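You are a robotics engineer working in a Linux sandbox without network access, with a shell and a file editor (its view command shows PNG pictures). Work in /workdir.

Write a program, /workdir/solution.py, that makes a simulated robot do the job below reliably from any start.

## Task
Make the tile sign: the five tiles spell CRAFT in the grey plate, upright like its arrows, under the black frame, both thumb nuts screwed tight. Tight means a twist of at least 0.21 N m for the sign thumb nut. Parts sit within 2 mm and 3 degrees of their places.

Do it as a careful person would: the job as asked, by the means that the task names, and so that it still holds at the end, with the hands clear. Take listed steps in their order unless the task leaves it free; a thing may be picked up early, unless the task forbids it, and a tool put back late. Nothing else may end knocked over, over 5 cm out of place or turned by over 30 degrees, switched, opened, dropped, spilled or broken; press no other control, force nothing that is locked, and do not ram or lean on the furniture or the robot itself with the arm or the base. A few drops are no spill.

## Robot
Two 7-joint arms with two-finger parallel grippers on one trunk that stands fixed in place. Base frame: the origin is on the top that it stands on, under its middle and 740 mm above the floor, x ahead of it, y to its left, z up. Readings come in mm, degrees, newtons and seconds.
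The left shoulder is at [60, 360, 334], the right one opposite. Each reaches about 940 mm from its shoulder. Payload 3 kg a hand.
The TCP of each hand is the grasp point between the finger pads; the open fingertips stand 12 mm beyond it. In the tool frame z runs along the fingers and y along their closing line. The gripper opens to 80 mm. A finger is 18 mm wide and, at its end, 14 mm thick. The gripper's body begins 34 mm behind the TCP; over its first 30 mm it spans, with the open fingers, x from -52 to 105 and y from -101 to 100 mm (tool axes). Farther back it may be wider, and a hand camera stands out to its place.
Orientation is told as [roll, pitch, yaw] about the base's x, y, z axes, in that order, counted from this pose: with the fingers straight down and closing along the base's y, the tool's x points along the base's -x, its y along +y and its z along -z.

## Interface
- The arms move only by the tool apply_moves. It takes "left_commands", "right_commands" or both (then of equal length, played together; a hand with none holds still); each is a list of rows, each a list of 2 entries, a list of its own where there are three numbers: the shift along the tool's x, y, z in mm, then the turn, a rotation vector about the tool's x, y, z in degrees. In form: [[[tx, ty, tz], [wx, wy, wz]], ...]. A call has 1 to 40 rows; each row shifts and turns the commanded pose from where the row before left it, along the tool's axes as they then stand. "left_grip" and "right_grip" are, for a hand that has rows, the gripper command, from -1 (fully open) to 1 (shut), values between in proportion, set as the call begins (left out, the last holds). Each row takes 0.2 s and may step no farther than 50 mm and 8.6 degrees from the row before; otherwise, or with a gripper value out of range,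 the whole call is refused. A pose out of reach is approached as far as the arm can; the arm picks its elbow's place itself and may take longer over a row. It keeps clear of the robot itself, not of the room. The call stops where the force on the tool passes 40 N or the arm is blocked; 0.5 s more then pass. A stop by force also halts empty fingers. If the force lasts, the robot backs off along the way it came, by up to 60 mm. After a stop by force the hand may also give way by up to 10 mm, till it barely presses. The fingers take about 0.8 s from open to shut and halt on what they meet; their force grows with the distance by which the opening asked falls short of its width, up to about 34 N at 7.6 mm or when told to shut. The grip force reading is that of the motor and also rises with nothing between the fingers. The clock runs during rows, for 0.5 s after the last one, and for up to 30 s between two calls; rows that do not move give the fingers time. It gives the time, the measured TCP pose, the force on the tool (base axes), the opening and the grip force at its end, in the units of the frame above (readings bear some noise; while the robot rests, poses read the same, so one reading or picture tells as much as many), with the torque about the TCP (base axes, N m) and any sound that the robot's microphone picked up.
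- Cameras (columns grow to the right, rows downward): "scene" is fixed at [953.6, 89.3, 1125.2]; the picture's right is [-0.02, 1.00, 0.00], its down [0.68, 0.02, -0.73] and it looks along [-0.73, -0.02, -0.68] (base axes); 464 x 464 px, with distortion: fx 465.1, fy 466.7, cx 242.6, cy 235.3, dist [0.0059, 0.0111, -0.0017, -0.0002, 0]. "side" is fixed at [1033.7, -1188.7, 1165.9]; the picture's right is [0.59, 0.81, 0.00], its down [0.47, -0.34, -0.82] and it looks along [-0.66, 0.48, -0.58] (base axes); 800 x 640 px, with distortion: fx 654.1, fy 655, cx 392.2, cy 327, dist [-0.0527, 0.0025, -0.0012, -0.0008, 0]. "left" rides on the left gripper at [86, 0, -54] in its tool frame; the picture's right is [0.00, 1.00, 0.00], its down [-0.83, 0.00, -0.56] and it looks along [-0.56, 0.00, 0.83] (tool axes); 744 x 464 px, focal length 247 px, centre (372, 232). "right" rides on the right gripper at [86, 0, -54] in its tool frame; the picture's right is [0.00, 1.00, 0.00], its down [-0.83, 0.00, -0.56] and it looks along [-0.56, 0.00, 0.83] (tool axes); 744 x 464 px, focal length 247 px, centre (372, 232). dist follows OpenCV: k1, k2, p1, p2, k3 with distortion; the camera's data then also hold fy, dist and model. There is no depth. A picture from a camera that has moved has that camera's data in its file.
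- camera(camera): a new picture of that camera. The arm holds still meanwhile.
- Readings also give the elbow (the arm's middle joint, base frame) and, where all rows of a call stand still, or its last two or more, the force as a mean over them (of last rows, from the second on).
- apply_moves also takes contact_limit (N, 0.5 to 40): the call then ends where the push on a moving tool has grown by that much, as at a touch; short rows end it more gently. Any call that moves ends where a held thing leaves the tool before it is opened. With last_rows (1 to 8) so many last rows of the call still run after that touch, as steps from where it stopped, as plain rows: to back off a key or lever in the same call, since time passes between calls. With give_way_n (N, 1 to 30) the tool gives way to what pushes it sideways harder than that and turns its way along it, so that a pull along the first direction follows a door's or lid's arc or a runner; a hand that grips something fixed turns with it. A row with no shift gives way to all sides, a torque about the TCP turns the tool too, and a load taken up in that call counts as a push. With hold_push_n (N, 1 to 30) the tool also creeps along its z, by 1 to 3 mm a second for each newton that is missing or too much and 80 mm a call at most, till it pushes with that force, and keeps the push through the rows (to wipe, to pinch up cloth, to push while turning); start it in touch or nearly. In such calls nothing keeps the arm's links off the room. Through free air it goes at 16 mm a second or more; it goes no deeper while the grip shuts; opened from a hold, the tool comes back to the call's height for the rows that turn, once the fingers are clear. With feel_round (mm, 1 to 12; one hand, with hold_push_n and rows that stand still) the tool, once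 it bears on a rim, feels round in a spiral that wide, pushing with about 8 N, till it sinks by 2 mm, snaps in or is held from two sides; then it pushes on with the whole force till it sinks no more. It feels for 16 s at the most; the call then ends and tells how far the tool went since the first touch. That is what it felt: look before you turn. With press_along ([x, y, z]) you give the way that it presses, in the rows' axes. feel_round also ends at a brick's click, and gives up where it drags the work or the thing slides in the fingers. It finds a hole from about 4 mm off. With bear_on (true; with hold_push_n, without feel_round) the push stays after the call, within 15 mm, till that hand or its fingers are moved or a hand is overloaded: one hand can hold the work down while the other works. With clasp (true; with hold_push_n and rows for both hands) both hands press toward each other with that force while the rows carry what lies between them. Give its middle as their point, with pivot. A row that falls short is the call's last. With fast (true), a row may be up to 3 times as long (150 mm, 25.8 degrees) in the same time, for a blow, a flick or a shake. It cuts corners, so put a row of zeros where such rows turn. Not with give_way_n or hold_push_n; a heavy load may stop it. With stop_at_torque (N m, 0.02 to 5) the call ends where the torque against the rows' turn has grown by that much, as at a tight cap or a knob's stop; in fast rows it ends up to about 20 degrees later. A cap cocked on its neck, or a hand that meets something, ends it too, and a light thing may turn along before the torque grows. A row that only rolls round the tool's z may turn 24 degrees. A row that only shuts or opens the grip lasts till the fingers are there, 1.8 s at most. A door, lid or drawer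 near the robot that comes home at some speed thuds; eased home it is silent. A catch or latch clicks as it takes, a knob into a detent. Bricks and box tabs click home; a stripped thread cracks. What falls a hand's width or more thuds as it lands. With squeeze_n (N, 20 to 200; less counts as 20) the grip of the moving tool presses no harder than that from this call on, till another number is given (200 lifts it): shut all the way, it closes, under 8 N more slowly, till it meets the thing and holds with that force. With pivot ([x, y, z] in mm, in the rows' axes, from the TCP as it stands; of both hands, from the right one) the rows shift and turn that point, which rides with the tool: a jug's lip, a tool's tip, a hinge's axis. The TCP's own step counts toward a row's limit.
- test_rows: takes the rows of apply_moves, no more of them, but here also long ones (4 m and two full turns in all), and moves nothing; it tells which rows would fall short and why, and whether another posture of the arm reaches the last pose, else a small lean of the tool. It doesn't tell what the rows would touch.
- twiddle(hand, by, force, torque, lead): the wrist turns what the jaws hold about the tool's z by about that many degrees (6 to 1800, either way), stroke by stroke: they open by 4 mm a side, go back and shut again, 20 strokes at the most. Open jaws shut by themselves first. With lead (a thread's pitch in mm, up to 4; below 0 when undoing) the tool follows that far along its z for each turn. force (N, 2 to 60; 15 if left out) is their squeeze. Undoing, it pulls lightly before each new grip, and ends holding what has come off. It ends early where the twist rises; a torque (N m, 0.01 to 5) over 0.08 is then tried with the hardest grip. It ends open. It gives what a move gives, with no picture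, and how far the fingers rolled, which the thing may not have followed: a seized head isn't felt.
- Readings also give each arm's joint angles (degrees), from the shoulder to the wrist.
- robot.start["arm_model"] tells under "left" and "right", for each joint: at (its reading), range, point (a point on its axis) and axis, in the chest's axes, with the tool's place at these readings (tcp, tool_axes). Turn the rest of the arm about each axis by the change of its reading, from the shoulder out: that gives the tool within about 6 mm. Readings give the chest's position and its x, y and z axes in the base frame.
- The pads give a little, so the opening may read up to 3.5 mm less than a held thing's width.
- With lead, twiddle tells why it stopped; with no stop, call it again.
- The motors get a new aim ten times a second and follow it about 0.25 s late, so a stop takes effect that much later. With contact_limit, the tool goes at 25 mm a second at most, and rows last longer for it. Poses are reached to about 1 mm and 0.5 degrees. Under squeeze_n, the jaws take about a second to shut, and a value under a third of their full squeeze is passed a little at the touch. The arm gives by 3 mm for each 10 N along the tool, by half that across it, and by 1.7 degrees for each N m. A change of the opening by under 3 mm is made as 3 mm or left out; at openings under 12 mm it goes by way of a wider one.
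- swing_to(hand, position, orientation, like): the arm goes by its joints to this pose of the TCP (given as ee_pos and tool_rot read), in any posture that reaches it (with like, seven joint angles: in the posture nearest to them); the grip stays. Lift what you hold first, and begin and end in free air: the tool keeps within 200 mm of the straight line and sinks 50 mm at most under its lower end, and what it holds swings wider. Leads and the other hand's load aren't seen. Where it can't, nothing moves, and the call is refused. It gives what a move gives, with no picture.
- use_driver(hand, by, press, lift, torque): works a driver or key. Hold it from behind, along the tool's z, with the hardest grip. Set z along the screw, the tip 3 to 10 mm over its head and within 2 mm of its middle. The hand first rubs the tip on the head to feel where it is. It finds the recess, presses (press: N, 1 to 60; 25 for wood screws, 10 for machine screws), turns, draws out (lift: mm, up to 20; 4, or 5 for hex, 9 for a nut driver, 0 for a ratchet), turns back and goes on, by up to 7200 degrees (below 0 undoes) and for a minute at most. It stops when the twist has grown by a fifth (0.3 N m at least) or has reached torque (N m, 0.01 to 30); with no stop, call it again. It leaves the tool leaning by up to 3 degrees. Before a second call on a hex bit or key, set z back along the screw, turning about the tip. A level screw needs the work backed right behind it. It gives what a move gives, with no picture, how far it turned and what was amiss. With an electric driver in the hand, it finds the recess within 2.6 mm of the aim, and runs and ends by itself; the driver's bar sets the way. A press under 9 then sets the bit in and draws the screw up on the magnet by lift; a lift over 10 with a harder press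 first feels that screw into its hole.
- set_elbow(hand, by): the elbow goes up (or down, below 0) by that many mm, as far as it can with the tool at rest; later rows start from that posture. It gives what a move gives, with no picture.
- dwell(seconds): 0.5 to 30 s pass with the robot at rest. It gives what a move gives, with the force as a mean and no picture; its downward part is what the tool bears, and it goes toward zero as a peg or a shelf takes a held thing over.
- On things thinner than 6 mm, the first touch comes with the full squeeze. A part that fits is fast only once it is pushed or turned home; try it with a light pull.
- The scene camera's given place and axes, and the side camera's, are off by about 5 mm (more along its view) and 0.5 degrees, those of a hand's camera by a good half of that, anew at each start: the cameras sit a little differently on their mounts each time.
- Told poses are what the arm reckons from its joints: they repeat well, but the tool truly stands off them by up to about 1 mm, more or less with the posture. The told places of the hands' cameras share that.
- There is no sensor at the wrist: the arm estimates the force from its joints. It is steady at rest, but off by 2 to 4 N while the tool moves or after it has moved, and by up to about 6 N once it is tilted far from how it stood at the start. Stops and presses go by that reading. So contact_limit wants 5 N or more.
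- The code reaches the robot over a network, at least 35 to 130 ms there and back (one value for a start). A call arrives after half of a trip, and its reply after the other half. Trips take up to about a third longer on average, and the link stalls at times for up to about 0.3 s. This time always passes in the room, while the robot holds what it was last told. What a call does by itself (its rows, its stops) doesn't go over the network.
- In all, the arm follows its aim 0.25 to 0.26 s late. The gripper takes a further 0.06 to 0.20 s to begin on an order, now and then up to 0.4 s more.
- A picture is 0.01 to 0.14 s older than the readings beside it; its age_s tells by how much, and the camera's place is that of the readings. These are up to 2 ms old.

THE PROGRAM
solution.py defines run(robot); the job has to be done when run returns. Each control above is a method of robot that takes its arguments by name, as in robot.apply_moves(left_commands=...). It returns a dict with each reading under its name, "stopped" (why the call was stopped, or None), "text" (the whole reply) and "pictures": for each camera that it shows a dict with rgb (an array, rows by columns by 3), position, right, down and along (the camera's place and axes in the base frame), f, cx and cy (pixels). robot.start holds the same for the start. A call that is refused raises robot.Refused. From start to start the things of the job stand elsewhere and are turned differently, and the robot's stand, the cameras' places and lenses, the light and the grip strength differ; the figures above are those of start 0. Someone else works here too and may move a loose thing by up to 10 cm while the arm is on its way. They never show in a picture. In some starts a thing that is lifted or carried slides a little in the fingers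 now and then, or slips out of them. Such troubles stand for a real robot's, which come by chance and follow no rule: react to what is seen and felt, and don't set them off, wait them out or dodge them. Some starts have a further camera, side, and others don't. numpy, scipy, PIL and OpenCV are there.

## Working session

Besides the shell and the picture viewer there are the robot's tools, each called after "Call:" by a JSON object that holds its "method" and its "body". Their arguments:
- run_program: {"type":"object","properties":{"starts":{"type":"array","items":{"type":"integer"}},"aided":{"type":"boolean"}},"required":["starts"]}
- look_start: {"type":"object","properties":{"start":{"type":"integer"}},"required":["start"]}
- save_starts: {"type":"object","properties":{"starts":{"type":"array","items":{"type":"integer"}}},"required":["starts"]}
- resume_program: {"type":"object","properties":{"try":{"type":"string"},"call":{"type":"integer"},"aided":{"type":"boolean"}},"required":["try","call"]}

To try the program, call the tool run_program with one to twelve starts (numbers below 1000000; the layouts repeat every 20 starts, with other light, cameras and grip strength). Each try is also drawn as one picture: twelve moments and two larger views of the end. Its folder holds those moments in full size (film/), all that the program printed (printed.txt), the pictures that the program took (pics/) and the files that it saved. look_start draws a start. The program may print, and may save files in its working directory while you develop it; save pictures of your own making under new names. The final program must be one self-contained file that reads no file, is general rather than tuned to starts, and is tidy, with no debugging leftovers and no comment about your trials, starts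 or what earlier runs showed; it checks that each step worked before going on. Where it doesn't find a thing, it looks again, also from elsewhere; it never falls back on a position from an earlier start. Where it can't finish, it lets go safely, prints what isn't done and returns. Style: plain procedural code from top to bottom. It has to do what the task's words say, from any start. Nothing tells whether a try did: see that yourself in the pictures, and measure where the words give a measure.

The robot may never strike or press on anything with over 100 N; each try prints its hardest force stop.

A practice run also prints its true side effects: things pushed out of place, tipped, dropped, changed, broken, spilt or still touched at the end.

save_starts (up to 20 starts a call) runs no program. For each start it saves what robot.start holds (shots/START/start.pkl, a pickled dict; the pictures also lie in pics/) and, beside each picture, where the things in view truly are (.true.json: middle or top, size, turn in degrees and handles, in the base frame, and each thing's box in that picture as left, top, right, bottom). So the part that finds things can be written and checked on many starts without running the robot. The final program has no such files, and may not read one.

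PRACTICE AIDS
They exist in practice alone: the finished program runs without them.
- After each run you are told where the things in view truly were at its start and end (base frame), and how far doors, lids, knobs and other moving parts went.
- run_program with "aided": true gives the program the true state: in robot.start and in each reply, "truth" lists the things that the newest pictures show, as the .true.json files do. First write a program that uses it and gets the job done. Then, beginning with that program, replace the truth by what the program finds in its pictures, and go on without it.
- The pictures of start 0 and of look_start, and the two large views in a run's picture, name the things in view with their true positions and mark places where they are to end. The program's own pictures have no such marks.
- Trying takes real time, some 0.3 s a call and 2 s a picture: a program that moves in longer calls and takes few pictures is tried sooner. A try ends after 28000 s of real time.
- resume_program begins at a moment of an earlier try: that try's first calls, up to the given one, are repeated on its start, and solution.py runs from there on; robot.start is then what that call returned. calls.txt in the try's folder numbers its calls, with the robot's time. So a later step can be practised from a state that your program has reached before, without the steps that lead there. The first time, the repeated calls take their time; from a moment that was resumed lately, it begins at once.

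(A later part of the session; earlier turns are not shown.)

```bash
cd /workdir && ls && wc -l p?.py solution.py && cat mk.sh && cat p0.py
```

```text
base.py
cal0.pkl
core.py
dbg.py
dv.py
e1.py
e2.py
e3.py
ed.py
ex.py
fkt.py
geo.py
geo2.py
gl.py
glyphs.pkl
kin.py
kin0.py
letters.txt
lg
lq
mk.sh
mk_letters.py
o1.txt
o2.txt
p0.py
p1.py
p1_before.py
p2.py
p2_old.py
p3.py
p4.py
p4_old.py
pics
reg.py
res.py
runs
sh.py
sheet.py
shots
solution.py
start0
t1.py
t2.py
t20.py
t3.py
t30.py
t31.py
t32.py
t33.py
t34.py
t35.py
t36.py
t40.py
t41.py
t42.py
t43.py
t44.py
t45.py
t46.py
t50.py
t51.pkl
t51.py
t52.py
t53.py
t54.py
t55.py
t56.py
t57.py
t58.py
util.py
v
x1.py
x2.py
x3.py
x_p1.py
x_probe.py
x_res.py
    45 p0.py
   295 p1.py
   265 p2.py
   176 p3.py
   619 p4.py
  1468 solution.py
  2868 total
#!/bin/bash
cd /workdir; cat p0.py p1.py p2.py p3.py p4.py > core.py
if [ "$1" = final ]; then cp core.py solution.py; else cat core.py $1 dbg.py > solution.py; fi
python3 -c "import ast;ast.parse(open('/workdir/solution.py').read())"
"""Makes the tile sign: five letter tiles into the plate, the frame over them, two thumb nuts tight.

Things are found by matching their edges in the pictures of the hand cameras. Lengths are in mm, angles in
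degrees, and a pose is a 4 x 4 matrix in the base frame. A part's origin is the middle of its top face.
"""
import itertools

import cv2
import numpy as np
from scipy.spatial.transform import Rotation

# ---------------------------------------------------------------- the parts

WORD = "CRAFT"
PITCH = 58.0
PLATE_TOP = 11.0
TILE_HALF, TILE_THICK = 26.7, 10.0
FRAME_THICK, RAIL_MIDDLE, RAIL_WIDTH, WINDOW = 6.0, 33.2, 18.2, (140.1, 24.15)
STUD_AT, STUD_TOP = 160.0, 39.0
NUT_RADIUS, NUT_DISC, NUT_HEIGHT = 14.35, 9.9, 15.0
NUTS = ("first nut", "second nut")
HUES = {"C": 0, "R": 52, "A": 125, "F": 203, "T": 273}
ARROW = [(0, 16.7), (-11.8, 1.6), (-4.25, 1.6), (-4.25, -17), (4.25, -17), (4.25, 1.6), (11.8, 1.6)]
LETTERS = {
    "C": [(-6.4, 16.4), (-9.9, 14.2), (-12.0, 12.4), (-14.8, 6.9), (-15.3, 4.4), (-15.4, -2.4), (-14.7, -6.2),
          (-13.4, -9.6), (-11.9, -11.7), (-9.1, -14.3), (-4.1, -16.3), (0.6, -16.6), (5.2, -16.5),
          (10.9, -15.2), (12.1, -14.0), (12.7, -12.4), (12.7, -9.6), (11.4, -5.6), (10.2, -4.6), (9.0, -4.6),
          (2.7, -6.4), (1.1, -6.4), (-0.1, -5.8), (-1.7, -2.8), (-1.9, 2.5), (-0.9, 5.9), (1.1, 7.5),
          (3.4, 7.5), (9.2, 6.2), (11.1, 6.7), (12.0, 8.6), (12.9, 11.9), (12.5, 15.4), (9.8, 17.3),
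          (5.2, 18.1), (-0.8, 18.0)],
    "R": [(-15.0, 15.3), (-15.3, 13.4), (-15.1, -14.3), (-13.9, -15.0), (-12.0, -15.3), (-3.4, -14.5),
          (-2.8, -13.3), (-2.9, -5.6), (-2.5, -5.2), (-2.0, -6.0), (0.4, -13.7), (1.1, -14.8), (6.9, -15.3),
          (10.9, -14.8), (13.4, -13.9), (13.9, -12.8), (13.6, -11.1), (9.3, -3.2), (9.3, -2.8), (11.9, 0.6),
          (12.6, 2.6), (13.0, 5.5), (12.8, 10.3), (10.8, 13.8), (6.5, 16.0), (1.0, 16.5), (-11.9, 16.3)],
    "A": [(5.0, 15.7), (-3.4, 15.8), (-6.9, 15.2), (-8.7, 14.4), (-16.7, -12.1), (-15.9, -13.2), (-14.1, -13.8),
          (-11.1, -14.4), (-4.7, -14.0), (-3.7, -13.1), (-3.4, -10.3), (-2.1, -9.7), (0.4, -9.8), (1.0, -12.9),
          (2.4, -13.9), (10.5, -14.5), (12.6, -13.8), (13.9, -13.0), (13.3, -10.1), (6.0, 14.4)],
    "F": [(11.1, 17.9), (-9.6, 17.9), (-12.3, 17.4), (-13.4, 15.9), (-13.3, -12.7), (-13.1, -16.3),
          (-10.4, -16.8), (-5.9, -16.7), (0.3, -15.8), (0.3, -5.7), (8.5, -5.8), (9.4, -5.1), (10.3, -2.0),
          (10.3, 2.1), (9.8, 4.0), (8.3, 4.3), (0.8, 3.9), (0.2, 4.3), (0.2, 7.0), (0.8, 7.2), (10.5, 6.7),
          (11.1, 7.5), (11.6, 11.1), (11.5, 16.4)],
    "T": [(-14.1, 17.3), (-14.9, 16.5), (-15.6, 13.8), (-15.8, 8.5), (-15.1, 5.6), (-13.9, 4.9), (-8.6, 5.0),
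          (-8.0, 4.5), (-8.0, -15.0), (-7.0, -15.8), (0.7, -15.8), (4.6, -15.1), (5.2, -14.5), (5.1, 4.6),
          (5.7, 5.1), (10.6, 5.1), (11.9, 5.9), (13.0, 11.5), (12.5, 16.7), (11.6, 17.2)],
}
```

```bash
cd /workdir && cat p1.py
```

```text
# ---------------------------------------------------------------- poses

def turn(axis, degrees):
    return Rotation.from_euler(axis, degrees, degrees=True).as_matrix()


def pose_of(position=(0, 0, 0), axes=np.eye(3)):
    pose = np.eye(4)
    pose[:3, :3], pose[:3, 3] = axes, position
    return pose


def shifted(pose, by):
    return pose_of(pose[:3, 3] + by, pose[:3, :3])


def at_height(pose, z):
    return shifted(pose, (0, 0, z - pose[2, 3]))


def carry(pose, points):
    return np.asarray(points, float) @ pose[:3, :3].T + pose[:3, 3]


def yaw_of(pose):
    return np.degrees(np.arctan2(pose[1, 0] - pose[0, 1], pose[0, 0] + pose[1, 1]))


def tilt_of(pose):
    return np.degrees(np.arccos(np.clip(pose[2, 2], -1, 1)))


def levelled(pose):
    return pose_of(pose[:3, 3], turn("z", yaw_of(pose)))


def angle_between(a, b):
    return np.degrees(Rotation.from_matrix(a[:3, :3].T @ b[:3, :3]).magnitude())


def apart(a, b):
    """Distance between two poses as seen from above."""
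    return np.linalg.norm(a[:2, 3] - b[:2, 3])


# ---------------------------------------------------------------- edge models

def outline(corners, spacing, z=0.0, wall=0.0, bright=0, plain=False):
    """Samples of a polygon that has its material on the left. A row holds the point, the tangent, the height
    of the wall under the edge, whether the material is the brighter side (1), the darker (-1) or either, and
    whether wall and top look alike."""
    corners = np.array(corners, float)
    sides = np.roll(corners, -1, 0) - corners
    lengths = np.linalg.norm(sides, axis=1)
    ends = np.cumsum(lengths)
    count = int(round(ends[-1] / spacing))
    along = (np.arange(count) + 0.5) * ends[-1] / count
    side = np.searchsorted(ends, along)
    tangents = sides[side] / lengths[side, None]
    points = corners[side] + tangents * (along - ends[side] + lengths[side])[:, None]
    ones = np.ones((count, 1))
    return np.hstack([points, z * ones, tangents, 0 * ones, wall * ones, bright * ones, plain * ones])


def rectangle(half_x, half_y):
    return np.array([(-half_x, -half_y), (half_x, -half_y), (half_x, half_y), (-half_x, half_y)])


def circle(radius, x=0.0):
    angles = np.linspace(0, 2 * np.pi, 48, endpoint=False)
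    return np.column_stack([x + radius * np.cos(angles), radius * np.sin(angles)])


def block(half_x, half_y, height):
    return np.array([(x, y, z) for x, y in rectangle(half_x, half_y) for z in (0, -height)])


def pocket(letter):
    """Where a tile belongs, in the plate's frame."""
    return pose_of(((WORD.index(letter) - 2) * PITCH, 0, TILE_THICK))


def letter_edges(letter):
    return outline(LETTERS[letter], 1.5, bright=1)


def plate_models(done):
    """Two ways to tell the plate with the parts that are in place, since glare may spoil either."""
    spacing = 2.0 if "frame" in done else 4.0
    marks = np.vstack([outline(LETTERS[letter] + pocket(letter)[:2, 3], spacing, TILE_THICK, bright=1) if letter in done
                       else outline(ARROW + pocket(letter)[:2, 3], 2.5, bright=-1) for letter in WORD])
    if "frame" in done:
        return marks, frame_edges(TILE_THICK + FRAME_THICK)
    skyline, rim = outline(rectangle(175.7, 42.2), 5.0, -0.7, wall=0.1), outline(rectangle(175.7, 42.2), 3.0, -0.7)
    return np.vstack([skyline, marks]), np.vstack([rim, marks])


def frame_edges(z=0.0):
    return np.vstack([outline(rectangle(175.8, 42.3), 4.0, z, wall=5.6, plain=True),
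                      outline(rectangle(*WINDOW)[::-1], 4.0, z, wall=5.6, plain=True)])


def frame_edges_end_on():
    """Seen from an end, the window's long walls may look dark or mirror the plate, so their middles stand for them."""
    edges = frame_edges()
    long_walls = np.abs(np.abs(edges[:, 1]) - WINDOW[1]) < 0.01
    edges[long_walls, 2], edges[long_walls, 6] = -FRAME_THICK / 2, 0
    return np.vstack([edges] + [outline(circle(3.4, end * STUD_AT)[::-1], 0.8, bright=1) for end in (-1, 1)])


def nut_edges():
    return np.vstack([outline(circle(NUT_RADIUS), 2.0, wall=NUT_DISC), outline(circle(3.2)[::-1], 1.2, bright=1)])


# ---------------------------------------------------------------- pictures

def make_view(picture, tool, opening, mount):
    """A picture with its camera, corrected by mount (shift and turn in the camera's axes)."""
    left, _, right = np.linalg.svd(np.array([picture["right"], picture["down"], picture["along"]], float))
    view = {"image": cv2.GaussianBlur(np.asarray(picture["rgb"], np.float32), (0, 0), 0.6),
            "told": (np.array(picture["position"], float), left @ right), "mount": np.array(mount, float),
            "f": picture["f"], "centre": np.array([picture["cx"], picture["cy"]]) - 0.5, "tool": tool}
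    view["free"] = np.zeros(view["image"].shape[:2], np.uint8)
    view["free"][4:-46, 4:-4] = 1
    margin = 1.0 if np.any(mount) else 5.0
    for side in (-1, 1):
        finger = [(x, side * (opening / 2 + y), z) for x in (-10 - margin, 10 + margin)
                  for y, z in ((-1 - margin, 12 + margin), (17 + margin, 12 + margin), (-1 - margin, -34), (34, -34))]
        view = hiding(view, carry(tool, finger))
    return view


def camera_of(view, mount=None):
    mount = view["mount"] if mount is None else mount
    position, axes = view["told"]
    return position + mount[:3] @ axes, Rotation.from_rotvec(mount[3:], degrees=True).as_matrix() @ axes


def project(view, points, mount=None):
    position, axes = camera_of(view, mount)
    local = (points - position) @ axes.T
    return view["centre"] + view["f"] * local[..., :2] / np.maximum(local[..., 2:], 1.0)


def hiding(view, corners):
    """The view without the part of the picture that a convex body covers."""
    free = view["free"].copy()
    hull = cv2.convexHull(np.round(np.clip(project(view, corners), -5000, 5000)).astype(np.int32))
    cv2.fillConvexPoly(free, hull, 0)
    return dict(view, free=free)


def sample(image, pixels, how=cv2.INTER_LINEAR):
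    pixels = np.clip(pixels, -1000, 2000).astype(np.float32)
    return cv2.remap(image, pixels[..., 0], pixels[..., 1], how)


def from_above(view, centre, radius, cell):
    """The level plane through centre as seen from above: its points, their colours and which of them are in view."""
    steps = np.arange(-round(radius / cell), round(radius / cell) + 1) * cell
    points = np.stack(np.broadcast_arrays(centre[0] + steps[None], centre[1] + steps[:, None], centre[2]), -1)
    pixels = project(view, points)
    return points, sample(view["image"], pixels), sample(view["free"], pixels, cv2.INTER_NEAREST)


def peaks(score, spacing, count):
    """Row and column of the highest local maxima."""
    tops = np.argwhere((score >= cv2.dilate(score, np.ones((spacing, spacing), np.uint8))) & (score > 0))
    return [tuple(top) for top in tops[np.argsort(-score[tuple(tops.T)])[:count]]]


def sightings(view, edges, turns, centre, radius, cell, count):
    """Rough poses at which the picture's edges run like the model's, the likeliest first."""
    half = int((np.linalg.norm(edges[:, :2], axis=1) + edges[:, 6]).max() / cell) + 4
    points, colours, free = from_above(view, centre, (round(radius / cell) + half) * cell, cell / 2)
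    colours = np.log(colours + 25)
    gx, gy = (cv2.Sobel(colours, cv2.CV_32F, *order, scale=0.25 / cell) for order in ((1, 0), (0, 1)))
    field = np.dstack([(gx * gx - gy * gy).sum(2), 2 * (gx * gy).sum(2)])
    field *= (cv2.erode(free, np.ones((3, 3), np.uint8)) / ((gx * gx + gy * gy).sum(2) + 0.006))[..., None]
    field = np.ascontiguousarray(cv2.GaussianBlur(field, (0, 0), 1.5)[::2, ::2])
    points = points[::2, ::2][half:-half, half:-half]
    eye = camera_of(view)[0] - np.asarray(centre)
    scores = []
    for axes in turns:
        facing = np.cross(edges[:, 3:6], (0, 0, 1)) @ (eye @ axes) > 0
        skyline = edges[:, :3] - np.outer(facing * edges[:, 6], (0, 0, 1))
        ends = np.stack([skyline, skyline + edges[:, 3:6]]) @ axes.T
        ends = eye[:2] + (ends[..., :2] - eye[:2]) * eye[2] / (eye[2] - ends[..., 2:])
        angles = 2 * np.arctan2(*(ends[1] - ends[0]).T[::-1])
        cells = np.clip(np.round(ends[0] / cell).astype(int) + half, 0, 2 * half)
        template = np.zeros((2 * half + 1, 2 * half + 1, 2), np.float32)
        np.add.at(template, (cells[:, 1], cells[:, 0]), -np.column_stack([np.cos(angles), np.sin(angles)]))
        scores.append(cv2.matchTemplate(field, template, cv2.TM_CCORR))
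    scores = np.array(scores)
    return [pose_of(points[top], turns[np.argmax(scores[(slice(None),) + top])])
            for top in peaks(scores.max(0), 7, count)]


def find_edges(view, edges, pose, reach):
    """Looks for each visible edge sample within reach pixels of where the pose puts it. Of a wall that faces the
    camera, the foot is sure to show, and the top may. Samples lost in glare don't count. Each row is given the
    contrast found there, since blur moves an edge toward its darker side."""
    points, tangents = carry(pose, edges[:, :3]), edges[:, 3:6] @ pose[:3, :3].T
    outward = np.cross(tangents, pose[:3, 2])
    pixels = project(view, points)
    run = project(view, points + tangents) - pixels
    run /= np.linalg.norm(run, axis=1, keepdims=True) + 1e-9
    normals = run[:, ::-1] * (-1, 1)
    feet = edges.copy()
    feet[:, 2] -= edges[:, 6]
    foot_pixels = project(view, carry(pose, feet[:, :3]))
    facing = (edges[:, 6] > 0) & (((camera_of(view)[0] - points) * outward).sum(1) > 0)
    tall = facing & (np.abs(((foot_pixels - pixels) * normals).sum(1)) > 3.5)
    footed = tall | facing & (edges[:, 8] > 0)
    rows = np.vstack([edges[~facing], feet[footed], edges[tall]])
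    pixels = np.vstack([pixels[~facing], foot_pixels[footed], pixels[tall]])
    normals = np.vstack([normals[~facing], normals[footed], normals[tall]])
    sure = np.arange(len(rows)) < len(rows) - tall.sum()
    shown = sample(view["free"], pixels[None], cv2.INTER_NEAREST)[0] > 0
    rows, pixels, normals, sure = rows[shown], pixels[shown], normals[shown], sure[shown]
    if not len(rows):
        return rows, pixels, normals, sure, sure, np.zeros(0)
    steps = np.arange(-reach - 1, reach + 1.1, 0.5)
    profile = sum(sample(view["image"], (pixels + aside * normals[:, ::-1] * (-1, 1))[:, None]
                         + steps[:, None] * normals[:, None], cv2.INTER_CUBIC) for aside in (-1, 0, 1)) / 3
    change = profile[:, :-2] - profile[:, 2:]
    strength = np.where(rows[:, 7:8] == 0, np.linalg.norm(change, axis=2) / 1.73, rows[:, 7:8] * change.mean(2))
    steps = steps[2:-2]
    crest = (strength[:, 1:-1] >= strength[:, :-2]) & (strength[:, 1:-1] >= strength[:, 2:])
    best = np.argmax(crest * strength[:, 1:-1] / (1 + 0.5 * (steps / reach) ** 2), 1)
    index = np.arange(len(rows))
    before, top, after = (strength[index, best + k] for k in (0, 1, 2))
    offsets = steps[best] + 0.25 * np.clip((before - after) / (before - 2 * top + after - 1e-6), -2, 2)
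    found = crest[index, best] & (top > 2.0 + 0.03 * profile.mean((1, 2)))
    grey = profile.mean(2)
    washed_out = grey.min(1) > 190
    inner, outer = (grey[index, np.clip(best + 2 + k, 0, grey.shape[1] - 1)] for k in (-3, 3))
    rows[:, 7] = np.tanh(1.5 * np.log((np.maximum(inner, 0) + 10) / (np.maximum(outer, 0) + 10)))
    return rows, pixels + offsets[:, None] * normals, normals, found & ~washed_out, sure & ~washed_out, offsets


def fit(edges, pose, views, slack, reaches=(5, 3, 2, 1.5, 1.5), mount_slack=(0,) * 6, axes=np.eye(3)):
    """Fits a pose, and with mount_slack also the camera's mount, to the edges in the views.
    slack: how far the pose may be off along and about the axes. Returns the pose, the mount, and the share and
    the number of the visible samples that lie on an edge, both for the worse of the model's two directions."""
    spread = np.concatenate([slack, mount_slack, [0.4]])
    loose = np.flatnonzero(spread)
    values = np.zeros(13)

    def moved(x):
        spin = Rotation.from_rotvec(axes @ x[3:6], degrees=True).as_matrix()
        return pose_of(pose[:3, 3] + axes @ x[:3], spin @ pose[:3, :3])

    def seen_with(x):
        return [dict(view, mount=view["mount"] + x[6:12]) for view in views]

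    def misses(x):
        now = moved(x)
        return np.concatenate([(((project(view, carry(now, rows[:, :3])) - hits) * normals).sum(1)
                                + x[12] * rows[:, 7])[found]
                               for view, (rows, hits, normals, found, _, _) in zip(seen_with(x), matches)])

    for reach in reaches:
        matches = [find_edges(view, edges, moved(values), reach) for view in seen_with(values)]
        miss = misses(values)
        if len(miss) < 12:
            return pose, views[0]["mount"], 0.0, 0.0
        slopes = np.column_stack([misses(values + 0.01 * np.eye(13)[k]) - miss for k in loose]) / 0.01
        step = np.zeros(len(loose))
        for scale in (1.0, 0.5, 0.3, 0.25):
            weights = 1 / (1 + ((miss + slopes @ step) / (scale * reach)) ** 2) ** 2 / (0.4 * reach) ** 2
            step = -np.linalg.solve((slopes.T * weights) @ slopes + np.diag(spread[loose] ** -2.0),
                                    slopes.T @ (weights * miss) + values[loose] / spread[loose] ** 2)
        values[loose] += step
    on_edge, lengthwise = [], []
    for view in seen_with(values):
        rows, _, _, found, sure, offsets = find_edges(view, edges, moved(values), 3)
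        on_edge.append((found & (np.abs(offsets - values[12] * rows[:, 7]) < 0.8))[sure])
        lengthwise.append((np.abs(rows[:, 3]) > 0.707)[sure])
    on_edge, lengthwise = np.concatenate(on_edge), np.concatenate(lengthwise)
    groups = [on_edge[lengthwise], on_edge[~lengthwise]]
    share = min([group.mean() for group in groups if len(group) > 5], default=0.0)
    return moved(values), views[0]["mount"] + values[6:12], share, min(group.sum() for group in groups)


def brass_spots(view, centre, radius, count):
    """Places whose colour stands out as brass does."""
    points, colours, free = from_above(view, centre, radius + 40, 2.0)
    red, green, blue = np.moveaxis(np.log(colours + 12), 2, 0)
    brass = np.clip(np.minimum(2 * green - red - blue, 6 * (red - green) + 0.6), 0, 0.9) * free
    around = cv2.morphologyEx(cv2.GaussianBlur(brass, (0, 0), 1.5), cv2.MORPH_TOPHAT, np.ones((21, 21), np.uint8))
    score = cv2.GaussianBlur(around, (0, 0), 4) - cv2.GaussianBlur(around, (0, 0), 12) - 0.03
    return [points[20:-20, 20:-20][top] for top in peaks(score[20:-20, 20:-20], 15, count)]
```

```bash
cd /workdir && cat p2.py p3.py
```

```text
# ---------------------------------------------------------------- the arms

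HANDS = ("left", "right")
SIDE = {"left": 1, "right": -1}
SHOULDER = {"left": np.array([60.0, 360.0, 334.0]), "right": np.array([60.0, -360.0, 334.0])}
MIRROR = {"left": np.array([-1, 1, -1, 1, -1, 1, -1]), "right": np.ones(7)}
JOINT_LOW = np.array([-164.0, -99.0, -164.0, 6.0, -164.0, -33.0, -209.0])
JOINT_HIGH = np.array([164.0, 99.0, 164.0, 174.0, 164.0, 179.0, 119.0])
UPPER_ARM, FOREARM, WRIST = np.array([82.5, 0, 316.0]), np.array([-82.5, 0, 384.0]), np.array([-88.0, 0, 207.0])
DOWN = np.diag([-1.0, 1.0, -1.0])
STILL = [[0.0, 0.0, 0.0], [0.0, 0.0, 0.0]]
FINGERTIP = 12.0
CARRY_HEIGHT, SWING_HEIGHT = 66.0, 135.0


def pointing_down(position, yaw):
    return pose_of(position, turn("z", yaw) @ DOWN)


def heading(tool):
    """The yaw of a tool that points down."""
    return np.degrees(np.arctan2(-tool[0, 1], tool[1, 1]))


def from_shoulder(hand, pose):
    return np.linalg.norm(pose[:2, 3] - SHOULDER[hand][:2])


def tool_at(hand, joints):
    joints = joints * MIRROR[hand]
    arm = turn("ZYZ", joints[:3])
    forearm = arm @ turn("y", joints[3])
    wrist = forearm @ turn("ZY", joints[4:6])
    return pose_of(SHOULDER[hand] + arm @ UPPER_ARM + forearm @ FOREARM + wrist @ WRIST, wrist @ turn("z", joints[6]))


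def folded(joints):
    """Whether the wrist is doubled back, as it has to be close to the arm's own foot."""
    return abs(joints[4]) > 90


def lifted(tool, z=CARRY_HEIGHT):
    return at_height(tool, max(tool[2, 3], z))


def easiest_posture(hand, tool):
    """Solves the arm for each angle of its last joint. Returns how awkward the best posture is, and its angles."""
    mirror = MIRROR[hand]
    last = np.arange(JOINT_LOW[6] + 8, JOINT_HIGH[6] - 8, 1.5) * mirror[6]
    wrist = tool[:3, :3] @ turn("z", -last)
    span = (tool[:3, 3] - SHOULDER[hand]) @ wrist - WRIST
    upper, fore = np.linalg.norm(UPPER_ARM), np.linalg.norm(FOREARM)
    bend = ((span ** 2).sum(1) - upper ** 2 - fore ** 2) / (2 * upper * fore)
    fourth = np.degrees(np.arccos(np.clip(bend, -1, 1)) + np.arccos(UPPER_ARM @ FOREARM / upper / fore))
    reach = turn("y", -fourth) @ UPPER_ARM + FOREARM
    slant = reach[:, 2] / np.hypot(span[:, 0], span[:, 2])
    best = (np.inf, None)
    for branch in (1, -1):
        sixth = np.degrees(np.arctan2(-span[:, 0], span[:, 2]) + branch * np.arccos(np.clip(slant, -1, 1)))
        across = np.einsum("nij,nj->ni", turn("y", sixth), span)
        fifth = np.degrees(np.arctan2(0, reach[:, 0]) - np.arctan2(across[:, 1], across[:, 0]))
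        arm = wrist @ turn("y", -sixth) @ turn("z", -fifth) @ turn("y", -fourth)
        for flip in (1, -1):
            joints = np.column_stack([np.degrees(np.arctan2(flip * arm[:, 1, 2], flip * arm[:, 0, 2])),
                                      np.degrees(flip * np.arccos(np.clip(arm[:, 2, 2], -1, 1))),
                                      np.degrees(np.arctan2(flip * arm[:, 2, 1], -flip * arm[:, 2, 0])),
                                      fourth, (fifth + 180) % 360 - 180, (sixth + 180) % 360 - 180, last]) * mirror
            margin = np.minimum(joints - JOINT_LOW, JOINT_HIGH - joints) - (0, 0, 0, 2.5, 0, 0, 6)
            cost = ((3 / np.maximum(margin, 0.1)).sum(1) + np.abs(joints[:, 4]) / 60
                    + (np.abs(joints[:, 0]) + np.abs(joints[:, 2])) / 120 + (326 - (arm @ UPPER_ARM)[:, 2]) / 200
                    + np.maximum(62 - fourth, 0) / 6)
            sideways = np.abs(np.abs(joints[:, 4]) - 85) < 32
            cost[(np.abs(bend) > 1) | (np.abs(slant) > 1) | (margin.min(1) < 1.5) | (fourth < 46) | sideways] = np.inf
            if cost.min() < best[0]:
                best = (cost.min(), joints[np.argmin(cost)])
    return best


def effort(hand, tool):
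    """How awkward it is to work at this pose; infinite where the arm cannot."""
    if from_shoulder(hand, tool @ pose_of((0, 0, -100))) < 212:
        return np.inf
    rim = carry(tool, [(105, 0, -50), (-52, 0, -50)] + [(x, y, -50) for x, y in rectangle(26, 100)])
    room = min(np.linalg.norm(rim[:, :2] - SHOULDER[side][:2], axis=1).min() for side in HANDS)
    return max(easiest_posture(hand, tool)[0], easiest_posture(hand, lifted(tool))[0]) + np.clip(112 - room, 0, 30)


def act(job, control, **arguments):
    reply = getattr(job["robot"], control)(**arguments)
    if "left_ee_pos" in reply:
        job["now"] = reply
    return reply


def tool_pose(job, hand):
    return pose_of(job["now"][hand + "_ee_pos"], turn("xyz", job["now"][hand + "_tool_rot"]) @ DOWN)


def opening(job, hand):
    return job["now"][hand + "_gripper_width"]


def posture(job, hand):
    return np.array(job["now"][hand + "_joint angles"])


def rows_along(start, path, step=40.0, twist=8.0):
    rows = []
    for goal in path:
        shift = goal[:3, 3] - start[:3, 3]
        spin = Rotation.from_matrix(start[:3, :3].T @ goal[:3, :3]).as_rotvec(degrees=True)
        count = int(np.ceil(max(np.linalg.norm(shift) / step, np.linalg.norm(spin) / twist, 1e-6)))
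        for k in range(count):
            axes = start[:3, :3] @ Rotation.from_rotvec(spin * k / count, degrees=True).as_matrix()
            rows.append([(shift @ axes / count).tolist(), (spin / count).tolist()])
        start = goal
    return rows


def follow(job, hand, path, step=40.0, **options):
    """Moves the tool straight through these poses. Returns why it was stopped, or None."""
    start = job["aim"][hand]
    rows = rows_along(start, path, step)
    job["parked"].discard(hand)
    job["aim"][hand] = path[-1]
    for first in range(0, len(rows), 40):
        stopped = act(job, "apply_moves", **{hand + "_commands": rows[first:first + 40]}, **options)["stopped"]
        tool = tool_pose(job, hand)
        if stopped:
            upright = len(path) == 1 and apart(start, path[0]) < 3 and apart(tool, path[0]) < 3
            job["aim"][hand] = at_height(path[0], tool[2, 3]) if upright else tool
            return stopped
    if np.linalg.norm(tool[:3, 3] - path[-1][:3, 3]) > 6 or angle_between(tool, path[-1]) > 4:
        job["aim"][hand] = tool
        return "fell short"
    return None


def within_reach(job, hand, path):
    rows = rows_along(job["aim"][hand], path, 50.0, 20.0)
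    return "fall short" not in act(job, "test_rows", **{hand + "_commands": rows[:40]})["text"]


def some_posture_reaches(job, hand, goal):
    rows = rows_along(job["aim"][hand], [goal], 2000.0, 200.0)
    return "no clear posture" not in act(job, "test_rows", **{hand + "_commands": rows})["text"]


def set_fingers(job, hand, width, **options):
    grip = float(np.clip(1 - width / 40, -1, 1))
    act(job, "apply_moves", **{hand + "_commands": [STILL], hand + "_grip": grip}, **options)


def clear_above(hand, tool, joints):
    """The nearest pose from which the arm can swing in a posture of this kind: high enough and off both feet."""
    outward, off_other = (np.append(tool[:2, 3] - SHOULDER[side][:2], 0) / from_shoulder(side, tool)
                          for side in (hand, other(hand)))
    tool = lifted(tool, SWING_HEIGHT)
    while from_shoulder(other(hand), tool) < 280:
        tool = shifted(tool, 10 * off_other - 5 * outward)
    for pose in (shifted(tool, distance * outward) for distance in range(0, 130, 10)):
        there = easiest_posture(hand, pose)[1]
        if there is not None and folded(there) == folded(joints) and there[3] < 168 and there[5] > -28:
            return pose
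    return tool


def go_by_joints(job, hand, goal, joints, halvings=3):
    """Swings to a pose in about this posture. A way that the robot refuses is taken in halves."""
    try:
        return not act(job, "swing_to", hand=hand, position=goal[:3, 3].tolist(), like=joints.tolist(), orientation=(
            Rotation.from_matrix(goal[:3, :3] @ DOWN).as_euler("xyz", degrees=True).tolist()))["stopped"]
    except job["robot"].Refused:
        middle = (posture(job, hand) + joints) / 2
        return (halvings > 0 and go_by_joints(job, hand, lifted(tool_at(hand, middle), SWING_HEIGHT), middle, halvings - 1)
                and go_by_joints(job, hand, goal, joints, halvings - 1))


def swing(job, hand, goal):
    """Rises, and goes by the joints to a pose in free air. Tells whether it arrived."""
    start, joints = job["aim"][hand], easiest_posture(hand, goal)[1]
    if joints is None:
        return False
    if start[2, 3] < SWING_HEIGHT - 5:
        follow(job, hand, [lifted(start), clear_above(hand, start, posture(job, hand))])
        if tool_pose(job, hand)[2, 3] < SWING_HEIGHT - 35:
            return False
    job["parked"].discard(hand)
    arrived = go_by_joints(job, hand, goal, joints) and np.linalg.norm(tool_pose(job, hand)[:3, 3] - goal[:3, 3]) < 6
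    job["aim"][hand] = goal if arrived else tool_pose(job, hand)
    return arrived


def park(job, hand):
    """Holds an arm high over its own side, where the other one can pass under it."""
    if hand not in job["parked"] and swing(job, hand, pointing_down((430, 390 * SIDE[hand], 540), 0)):
        job["parked"].add(hand)


def other(hand):
    return HANDS[hand == "left"]


def low_path(job, hand, goal):
    """The straight way to the goal just over the work, turning the way that the last joint allows."""
    start = job["aim"][hand]
    bearing = [np.degrees(np.arctan2(*(pose[1::-1, 3] - SHOULDER[hand][1::-1]))) for pose in (start, goal)]
    spins = (heading(goal) - heading(start) + 180) % 360 - 180 + np.array([-360, 0, 360])
    last_joint = posture(job, hand)[6] + SIDE[hand] * (spins - bearing[1] + bearing[0])
    spin = spins[np.argmin(np.abs(last_joint - (JOINT_LOW[6] + JOINT_HIGH[6]) / 2))]
    first, last = lifted(start), lifted(goal)
    between = [pose_of(first[:3, 3] + part * (last[:3, 3] - first[:3, 3]), turn("z", part * spin) @ first[:3, :3])
               for part in (0, 1 / 3, 2 / 3)]
    return between + [last, goal]


def travel(job, hand, goal):
    """Brings the tool to a pose over the work. A load is carried low where the arm's posture allows."""
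    start, load, joints = job["aim"][hand], job["held"][hand], easiest_posture(hand, lifted(goal))[1]
    if joints is None:
        return False
    path = low_path(job, hand, goal)
    near = np.linalg.norm(goal[:3, 3] - start[:3, 3]) < 130 and angle_between(start, goal) < 60
    roomy = min(from_shoulder(hand, pose) for pose in path) > 295
    alike = folded(joints) == folded(posture(job, hand))
    if (load == "frame" or alike and (near or load and roomy)) and within_reach(job, hand, path):
        return follow(job, hand, path, 30.0) is None
    above, path = clear_above(hand, goal, joints), [lifted(goal), goal]
    if load == "frame" or not swing(job, hand, above):
        return False
    return np.allclose(above, goal) or within_reach(job, hand, path) and follow(job, hand, path) is None


def viewpoints(hand, tool):
    """This pose, then others for when glare hides a thing or it is out of view: turned, and higher up."""
    yield tool
    turned = [pose_of(tool[:3, 3], turn("z", spin) @ tool[:3, :3]) for spin in (50, -50)]
    for pose in sorted(turned, key=lambda pose: effort(hand, pose)):
        if effort(hand, pose) < 10:
            yield pose
            break
    yield clear_above(hand, lifted(tool, 210), np.zeros(7))


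def line_up(job, hand, goal, spin_leeway=0.5):
    """Brings the tool closely to a pose. Its joints stick near their aim, so it comes in afresh each time,
    aiming off by what it missed."""
    aim = goal
    for _ in range(5):
        follow(job, hand, [pose_of(aim[:3, 3] + (0, 0, 4), turn("z", 1.5) @ aim[:3, :3])], 15.0)
        follow(job, hand, [aim], 2.0)
        tool = tool_pose(job, hand)
        spin = (heading(goal) - heading(tool) + 180) % 360 - 180
        if apart(tool, goal) < 0.5 and abs(spin) < spin_leeway:
            break
        aim = pose_of(aim[:3, 3] + np.clip(goal[:3, 3] - tool[:3, 3], -1, 1) * (0.5, 0.5, 0),
                      turn("z", 0.7 * np.clip(spin, -0.5, 0.5)) @ aim[:3, :3])


def sink(job, hand, z, force=6):
    """Lowers the tool to this height or until it touches. Returns how far it stayed above."""
    follow(job, hand, [at_height(job["aim"][hand], z)], 3.0, contact_limit=force)
    return tool_pose(job, hand)[2, 3] - z


# ---------------------------------------------------------------- finding things

LOOKOUTS = [(460, 300, 300, 180), (460, 30, 300, 180), (400, 280, 300, 0), (400, 120, 280, 90), (420, 330, 280, -90),
            (400, 0, 300, 0), (380, 380, 200, 160)]
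TABLE_MIDDLE, TABLE_RADIUS, TABLE_CELL = np.array([400.0, 0.0, 0.0]), 500.0, 5.0


def solid(name):
    if name in NUTS:
        return np.array([(x, y, z) for x, y in circle(NUT_RADIUS + 0.5)[::4] for z in (0, -NUT_DISC - 2)])
    if name in ("plate", "frame"):
        return block(176, 42.5, PLATE_TOP if name == "plate" else FRAME_THICK)
    return block(TILE_HALF, TILE_HALF, TILE_THICK)


def edges_of(job, name):
    if name in NUTS:
        return nut_edges()
    if name == "plate":
        return np.vstack(plate_models(job["done"]))
    return frame_edges() if name == "frame" else letter_edges(name)


def look(job, hand):
    picture = act(job, "camera", camera=hand)["pictures"][hand]
    return make_view(picture, tool_pose(job, hand), opening(job, hand), job["mount"][hand])


def right_colour(name, pose, view):
    if name in NUTS:
        spots, hue, leeway, vivid = circle(9.0), 46, 20, 0.2
    elif name in HUES:
        spots, hue, leeway, vivid = outline(rectangle(22, 22), 4.0)[:, :2], HUES[name], 28, 0.15
    elif name == "frame":
        spots = outline(rectangle(148, RAIL_MIDDLE), 10.0)[:, :2]
    else:
        return True
    pixels = project(view, carry(pose, np.column_stack([spots, np.zeros(len(spots))])))[None]
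    colours = sample(view["image"], pixels)[sample(view["free"], pixels, cv2.INTER_NEAREST) > 0]
    if len(colours) < len(spots) / 2:
        return False
    if name == "frame":
        return np.mean(colours.max(1) < 0.85 * np.median(view["image"].max(2))) > 0.6
    hues, saturations, _ = cv2.cvtColor(colours[None] / 255, cv2.COLOR_RGB2HSV)[0].T
    return np.mean((np.abs((hues - hue + 180) % 360 - 180) < leeway) & (saturations > vivid)) > 0.45


def leaning(tilts, directions, yaws):
    return [turn("z", way) @ turn("y", tilt) @ turn("z", yaw - way)
            for tilt in tilts for way in np.arange(0, 360, 360 / directions) for yaw in yaws]


def guesses(job, name, view, centre, radius):
    """Batches of rough poses of a thing near centre, the cheap and likely ones first."""
    edges = edges_of(job, name)
    cell = float(np.clip(np.linalg.norm(camera_of(view)[0] - centre) / 170, 1.2, 2.0))
    if name in NUTS:
        for spot in brass_spots(view, centre, radius, 5):
            yield (sightings(view, edges, [np.eye(3)], spot, 16, cell * 0.6, 2)
                   + sightings(view, edges, leaning((25, 45, 65), 12, [0]), spot, 16, cell * 0.6, 3))
    elif name in HUES:
        edges = np.vstack([edges, outline(rectangle(TILE_HALF, TILE_HALF), 3.3)])
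        yield sightings(view, edges, leaning([0], 1, range(0, 360, 10)), centre, radius, cell, 4)
        if radius < 200:
            yield sightings(view, edges, leaning((20, 40), 8, range(0, 360, 12)), centre, radius, cell, 4)
    elif name == "plate":
        yaws = yaw_of(job["where"][name]) + np.arange(-60, 61, 2) if name in job["where"] else range(0, 360, 2)
        yield sightings(view, edges, leaning([0], 1, yaws), centre, radius, 3, 5)
    else:
        level = sightings(view, edges, leaning([0], 1, range(0, 180, 2)), centre, radius, 3, 5)
        yield level
        for pose in level[:3]:
            turns = [turn("ZYX", (yaw_of(pose) + yaw, pitch, roll)) for yaw in range(-10, 11, 2)
                     for pitch in (-6, -3, 0, 3, 6) for roll in range(-24, 25, 6)]
            yield sightings(view, edges, turns, pose[:3, 3], 30, 3, 2)


def refine(job, name, pose, views):
    """The pose that fits the views best near the given one, and how well it does; level unless it clearly leans."""
    if name == "plate":
        calibrated = np.any(views[0]["mount"])
        pose = at_height(pose, PLATE_TOP) if calibrated else pose
        slack = (6, 6, 0.15, 0.05, 0.05, 3) if calibrated else (6, 6, 4, 0.2, 0.2, 3)
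        fits = [fit(edges, pose, views, slack, (7, 4, 2, 1.5, 1.5)) for edges in plate_models(job["done"])]
        return max(((pose, share * min(count / 24, 1) - 0.1 * rank) for rank, (pose, _, share, count) in enumerate(fits)),
                   key=lambda pair: pair[1])
    edges, spin = edges_of(job, name), 0.01 if name in NUTS else 6
    reaches = (8, 6, 4, 3, 2, 1.5, 1.5) if name == "frame" else (4, 3, 2, 1.5, 1.5)
    flat, _, flat_share, flat_count = fit(edges, levelled(pose), views, (6, 6, 6, 0, 0, spin), reaches)
    start = flat if tilt_of(pose) < 1 else pose
    tilted, _, share, count = fit(edges, start, views, (6, 6, 6, 8, 8, spin), reaches)
    if tilt_of(tilted) < (1.5 if name == "frame" else 4) or flat_share > share - 0.04 and tilt_of(tilted) < 14:
        tilted, share, count = flat, flat_share, flat_count
    return tilted, share * (count >= (14 if name in NUTS else 22))


def plausible(job, name, pose, view):
    """Whether a thing can lie so: on the table, its top in sight, in its own colour and not inside another."""
    sight = camera_of(view)[0] - pose[:3, 3]
    twin = job["where"].get(NUTS[name == NUTS[0]] if name in NUTS else "plate" if name == "frame" else None)
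    return (-5 < pose[2, 3] < 62 and sight @ pose[:3, 2] > 0.25 * np.linalg.norm(sight) and right_colour(name, pose, view)
            and (twin is None or apart(twin, pose) > 22 or name == "frame" and pose[2, 3] > twin[2, 3] + 8))


def spot(job, name, view, centre, radius):
    """Where a thing is in this view, within radius of centre, or None. Of two poses that look alike, the flatter."""
    found, enough = [], 0.56 if name == "frame" else 0.8 if name in HUES else 0.72
    for batch in guesses(job, name, view, np.array(centre, float), radius):
        for guess in batch:
            pose, share = refine(job, name, guess, [view])
            if share > enough and plausible(job, name, pose, view):
                found.append((share - tilt_of(pose) / 500, pose))
        if found and max(share for share, _ in found) > (1 + enough) / 2:
            break
    return max(found, key=lambda pair: pair[0])[1] if found else None


def note_bare_table(job, view):
    _, colours, free = from_above(view, TABLE_MIDDLE, TABLE_RADIUS, TABLE_CELL)
    greenness = np.log((colours[..., 1] + 12) / (colours[..., 0] + 12))
    bare = greenness > np.percentile(greenness[free > 0], 75) - 0.18
    job["bare"] += np.where(bare, 1, -2) * (free > 0)


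def survey(job, names):
    """Looks over the table from one lookout after another, each time from a new one, until these things are found."""
    for name in names:
        job["where"].pop(name, None)
    for x, y, z, yaw in np.roll(LOOKOUTS, -next(job["surveys"]), 0):
        for hand in HANDS:
            missing = [name for name in names if name not in job["where"]]
            if not missing:
                return True
            if y < 300 or apart(job["aim"][other(hand)], pose_of((x, y * SIDE[hand], 0))) < 480:
                park(job, other(hand))
            if not swing(job, hand, pointing_down((x, y * SIDE[hand], z), yaw * SIDE[hand])):
                continue
            view = look(job, hand)
            note_bare_table(job, view)
            for name in missing:
                centre = (390, y * SIDE[hand], PLATE_TOP if name == "plate" else 22)
                pose = spot(job, name, view, centre, 300)
                if pose is not None:
                    job["where"][name] = pose
    return all(name in job["where"] for name in names)


def calibrate(job, hand):
    """Finds how the hand's camera sits on its mount, from views of the plate all round."""
    park(job, other(hand))
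    plate, views, poses = job["where"]["plate"], [], []
    away = -SIDE[hand] * np.sign(plate[1, 0])
    rounds = [[pointing_down((*carry(plate, (away * along, 0, 0))[:2], SWING_HEIGHT), yaw_of(plate) + spin + offset)
               for along, spin in ((0, 90), (70, 0), (70, -90), (0, 180))] for offset in (0, 22, -22, 45)]
    for post in min(rounds, key=lambda posts: sum(min(effort(hand, post), 20) for post in posts)):
        if swing(job, hand, post):
            view = look(job, hand)
            pose = spot(job, "plate", view, plate[:3, 3], 40)
            if pose is not None:
                views.append(view)
                poses.append(pose)
    if len(views) < 3:
        return False
    terms = np.vstack([np.hstack([np.eye(3)[:, :2], -view["told"][1].T]) for view in views])
    seen = np.concatenate([pose[:3, 3] - (0, 0, PLATE_TOP) for pose in poses])
    x, y, *shift = np.linalg.lstsq(terms, seen, rcond=None)[0]
    views = [dict(view, mount=view["mount"] + (*shift, 0, 0, 0)) for view in views]
    plate = pose_of((x, y, PLATE_TOP), levelled(poses[0])[:3, :3])
    plate, mount, share, _ = fit(plate_models(job["done"])[0], plate, views, (3, 3, 0, 0, 0, 2),
                                 mount_slack=(3, 3, 3, 0.3, 0.3, 0.3))
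    if share < 0.8:
        return False
    job["mount"][hand], job["where"]["plate"] = mount, plate
    return True
```

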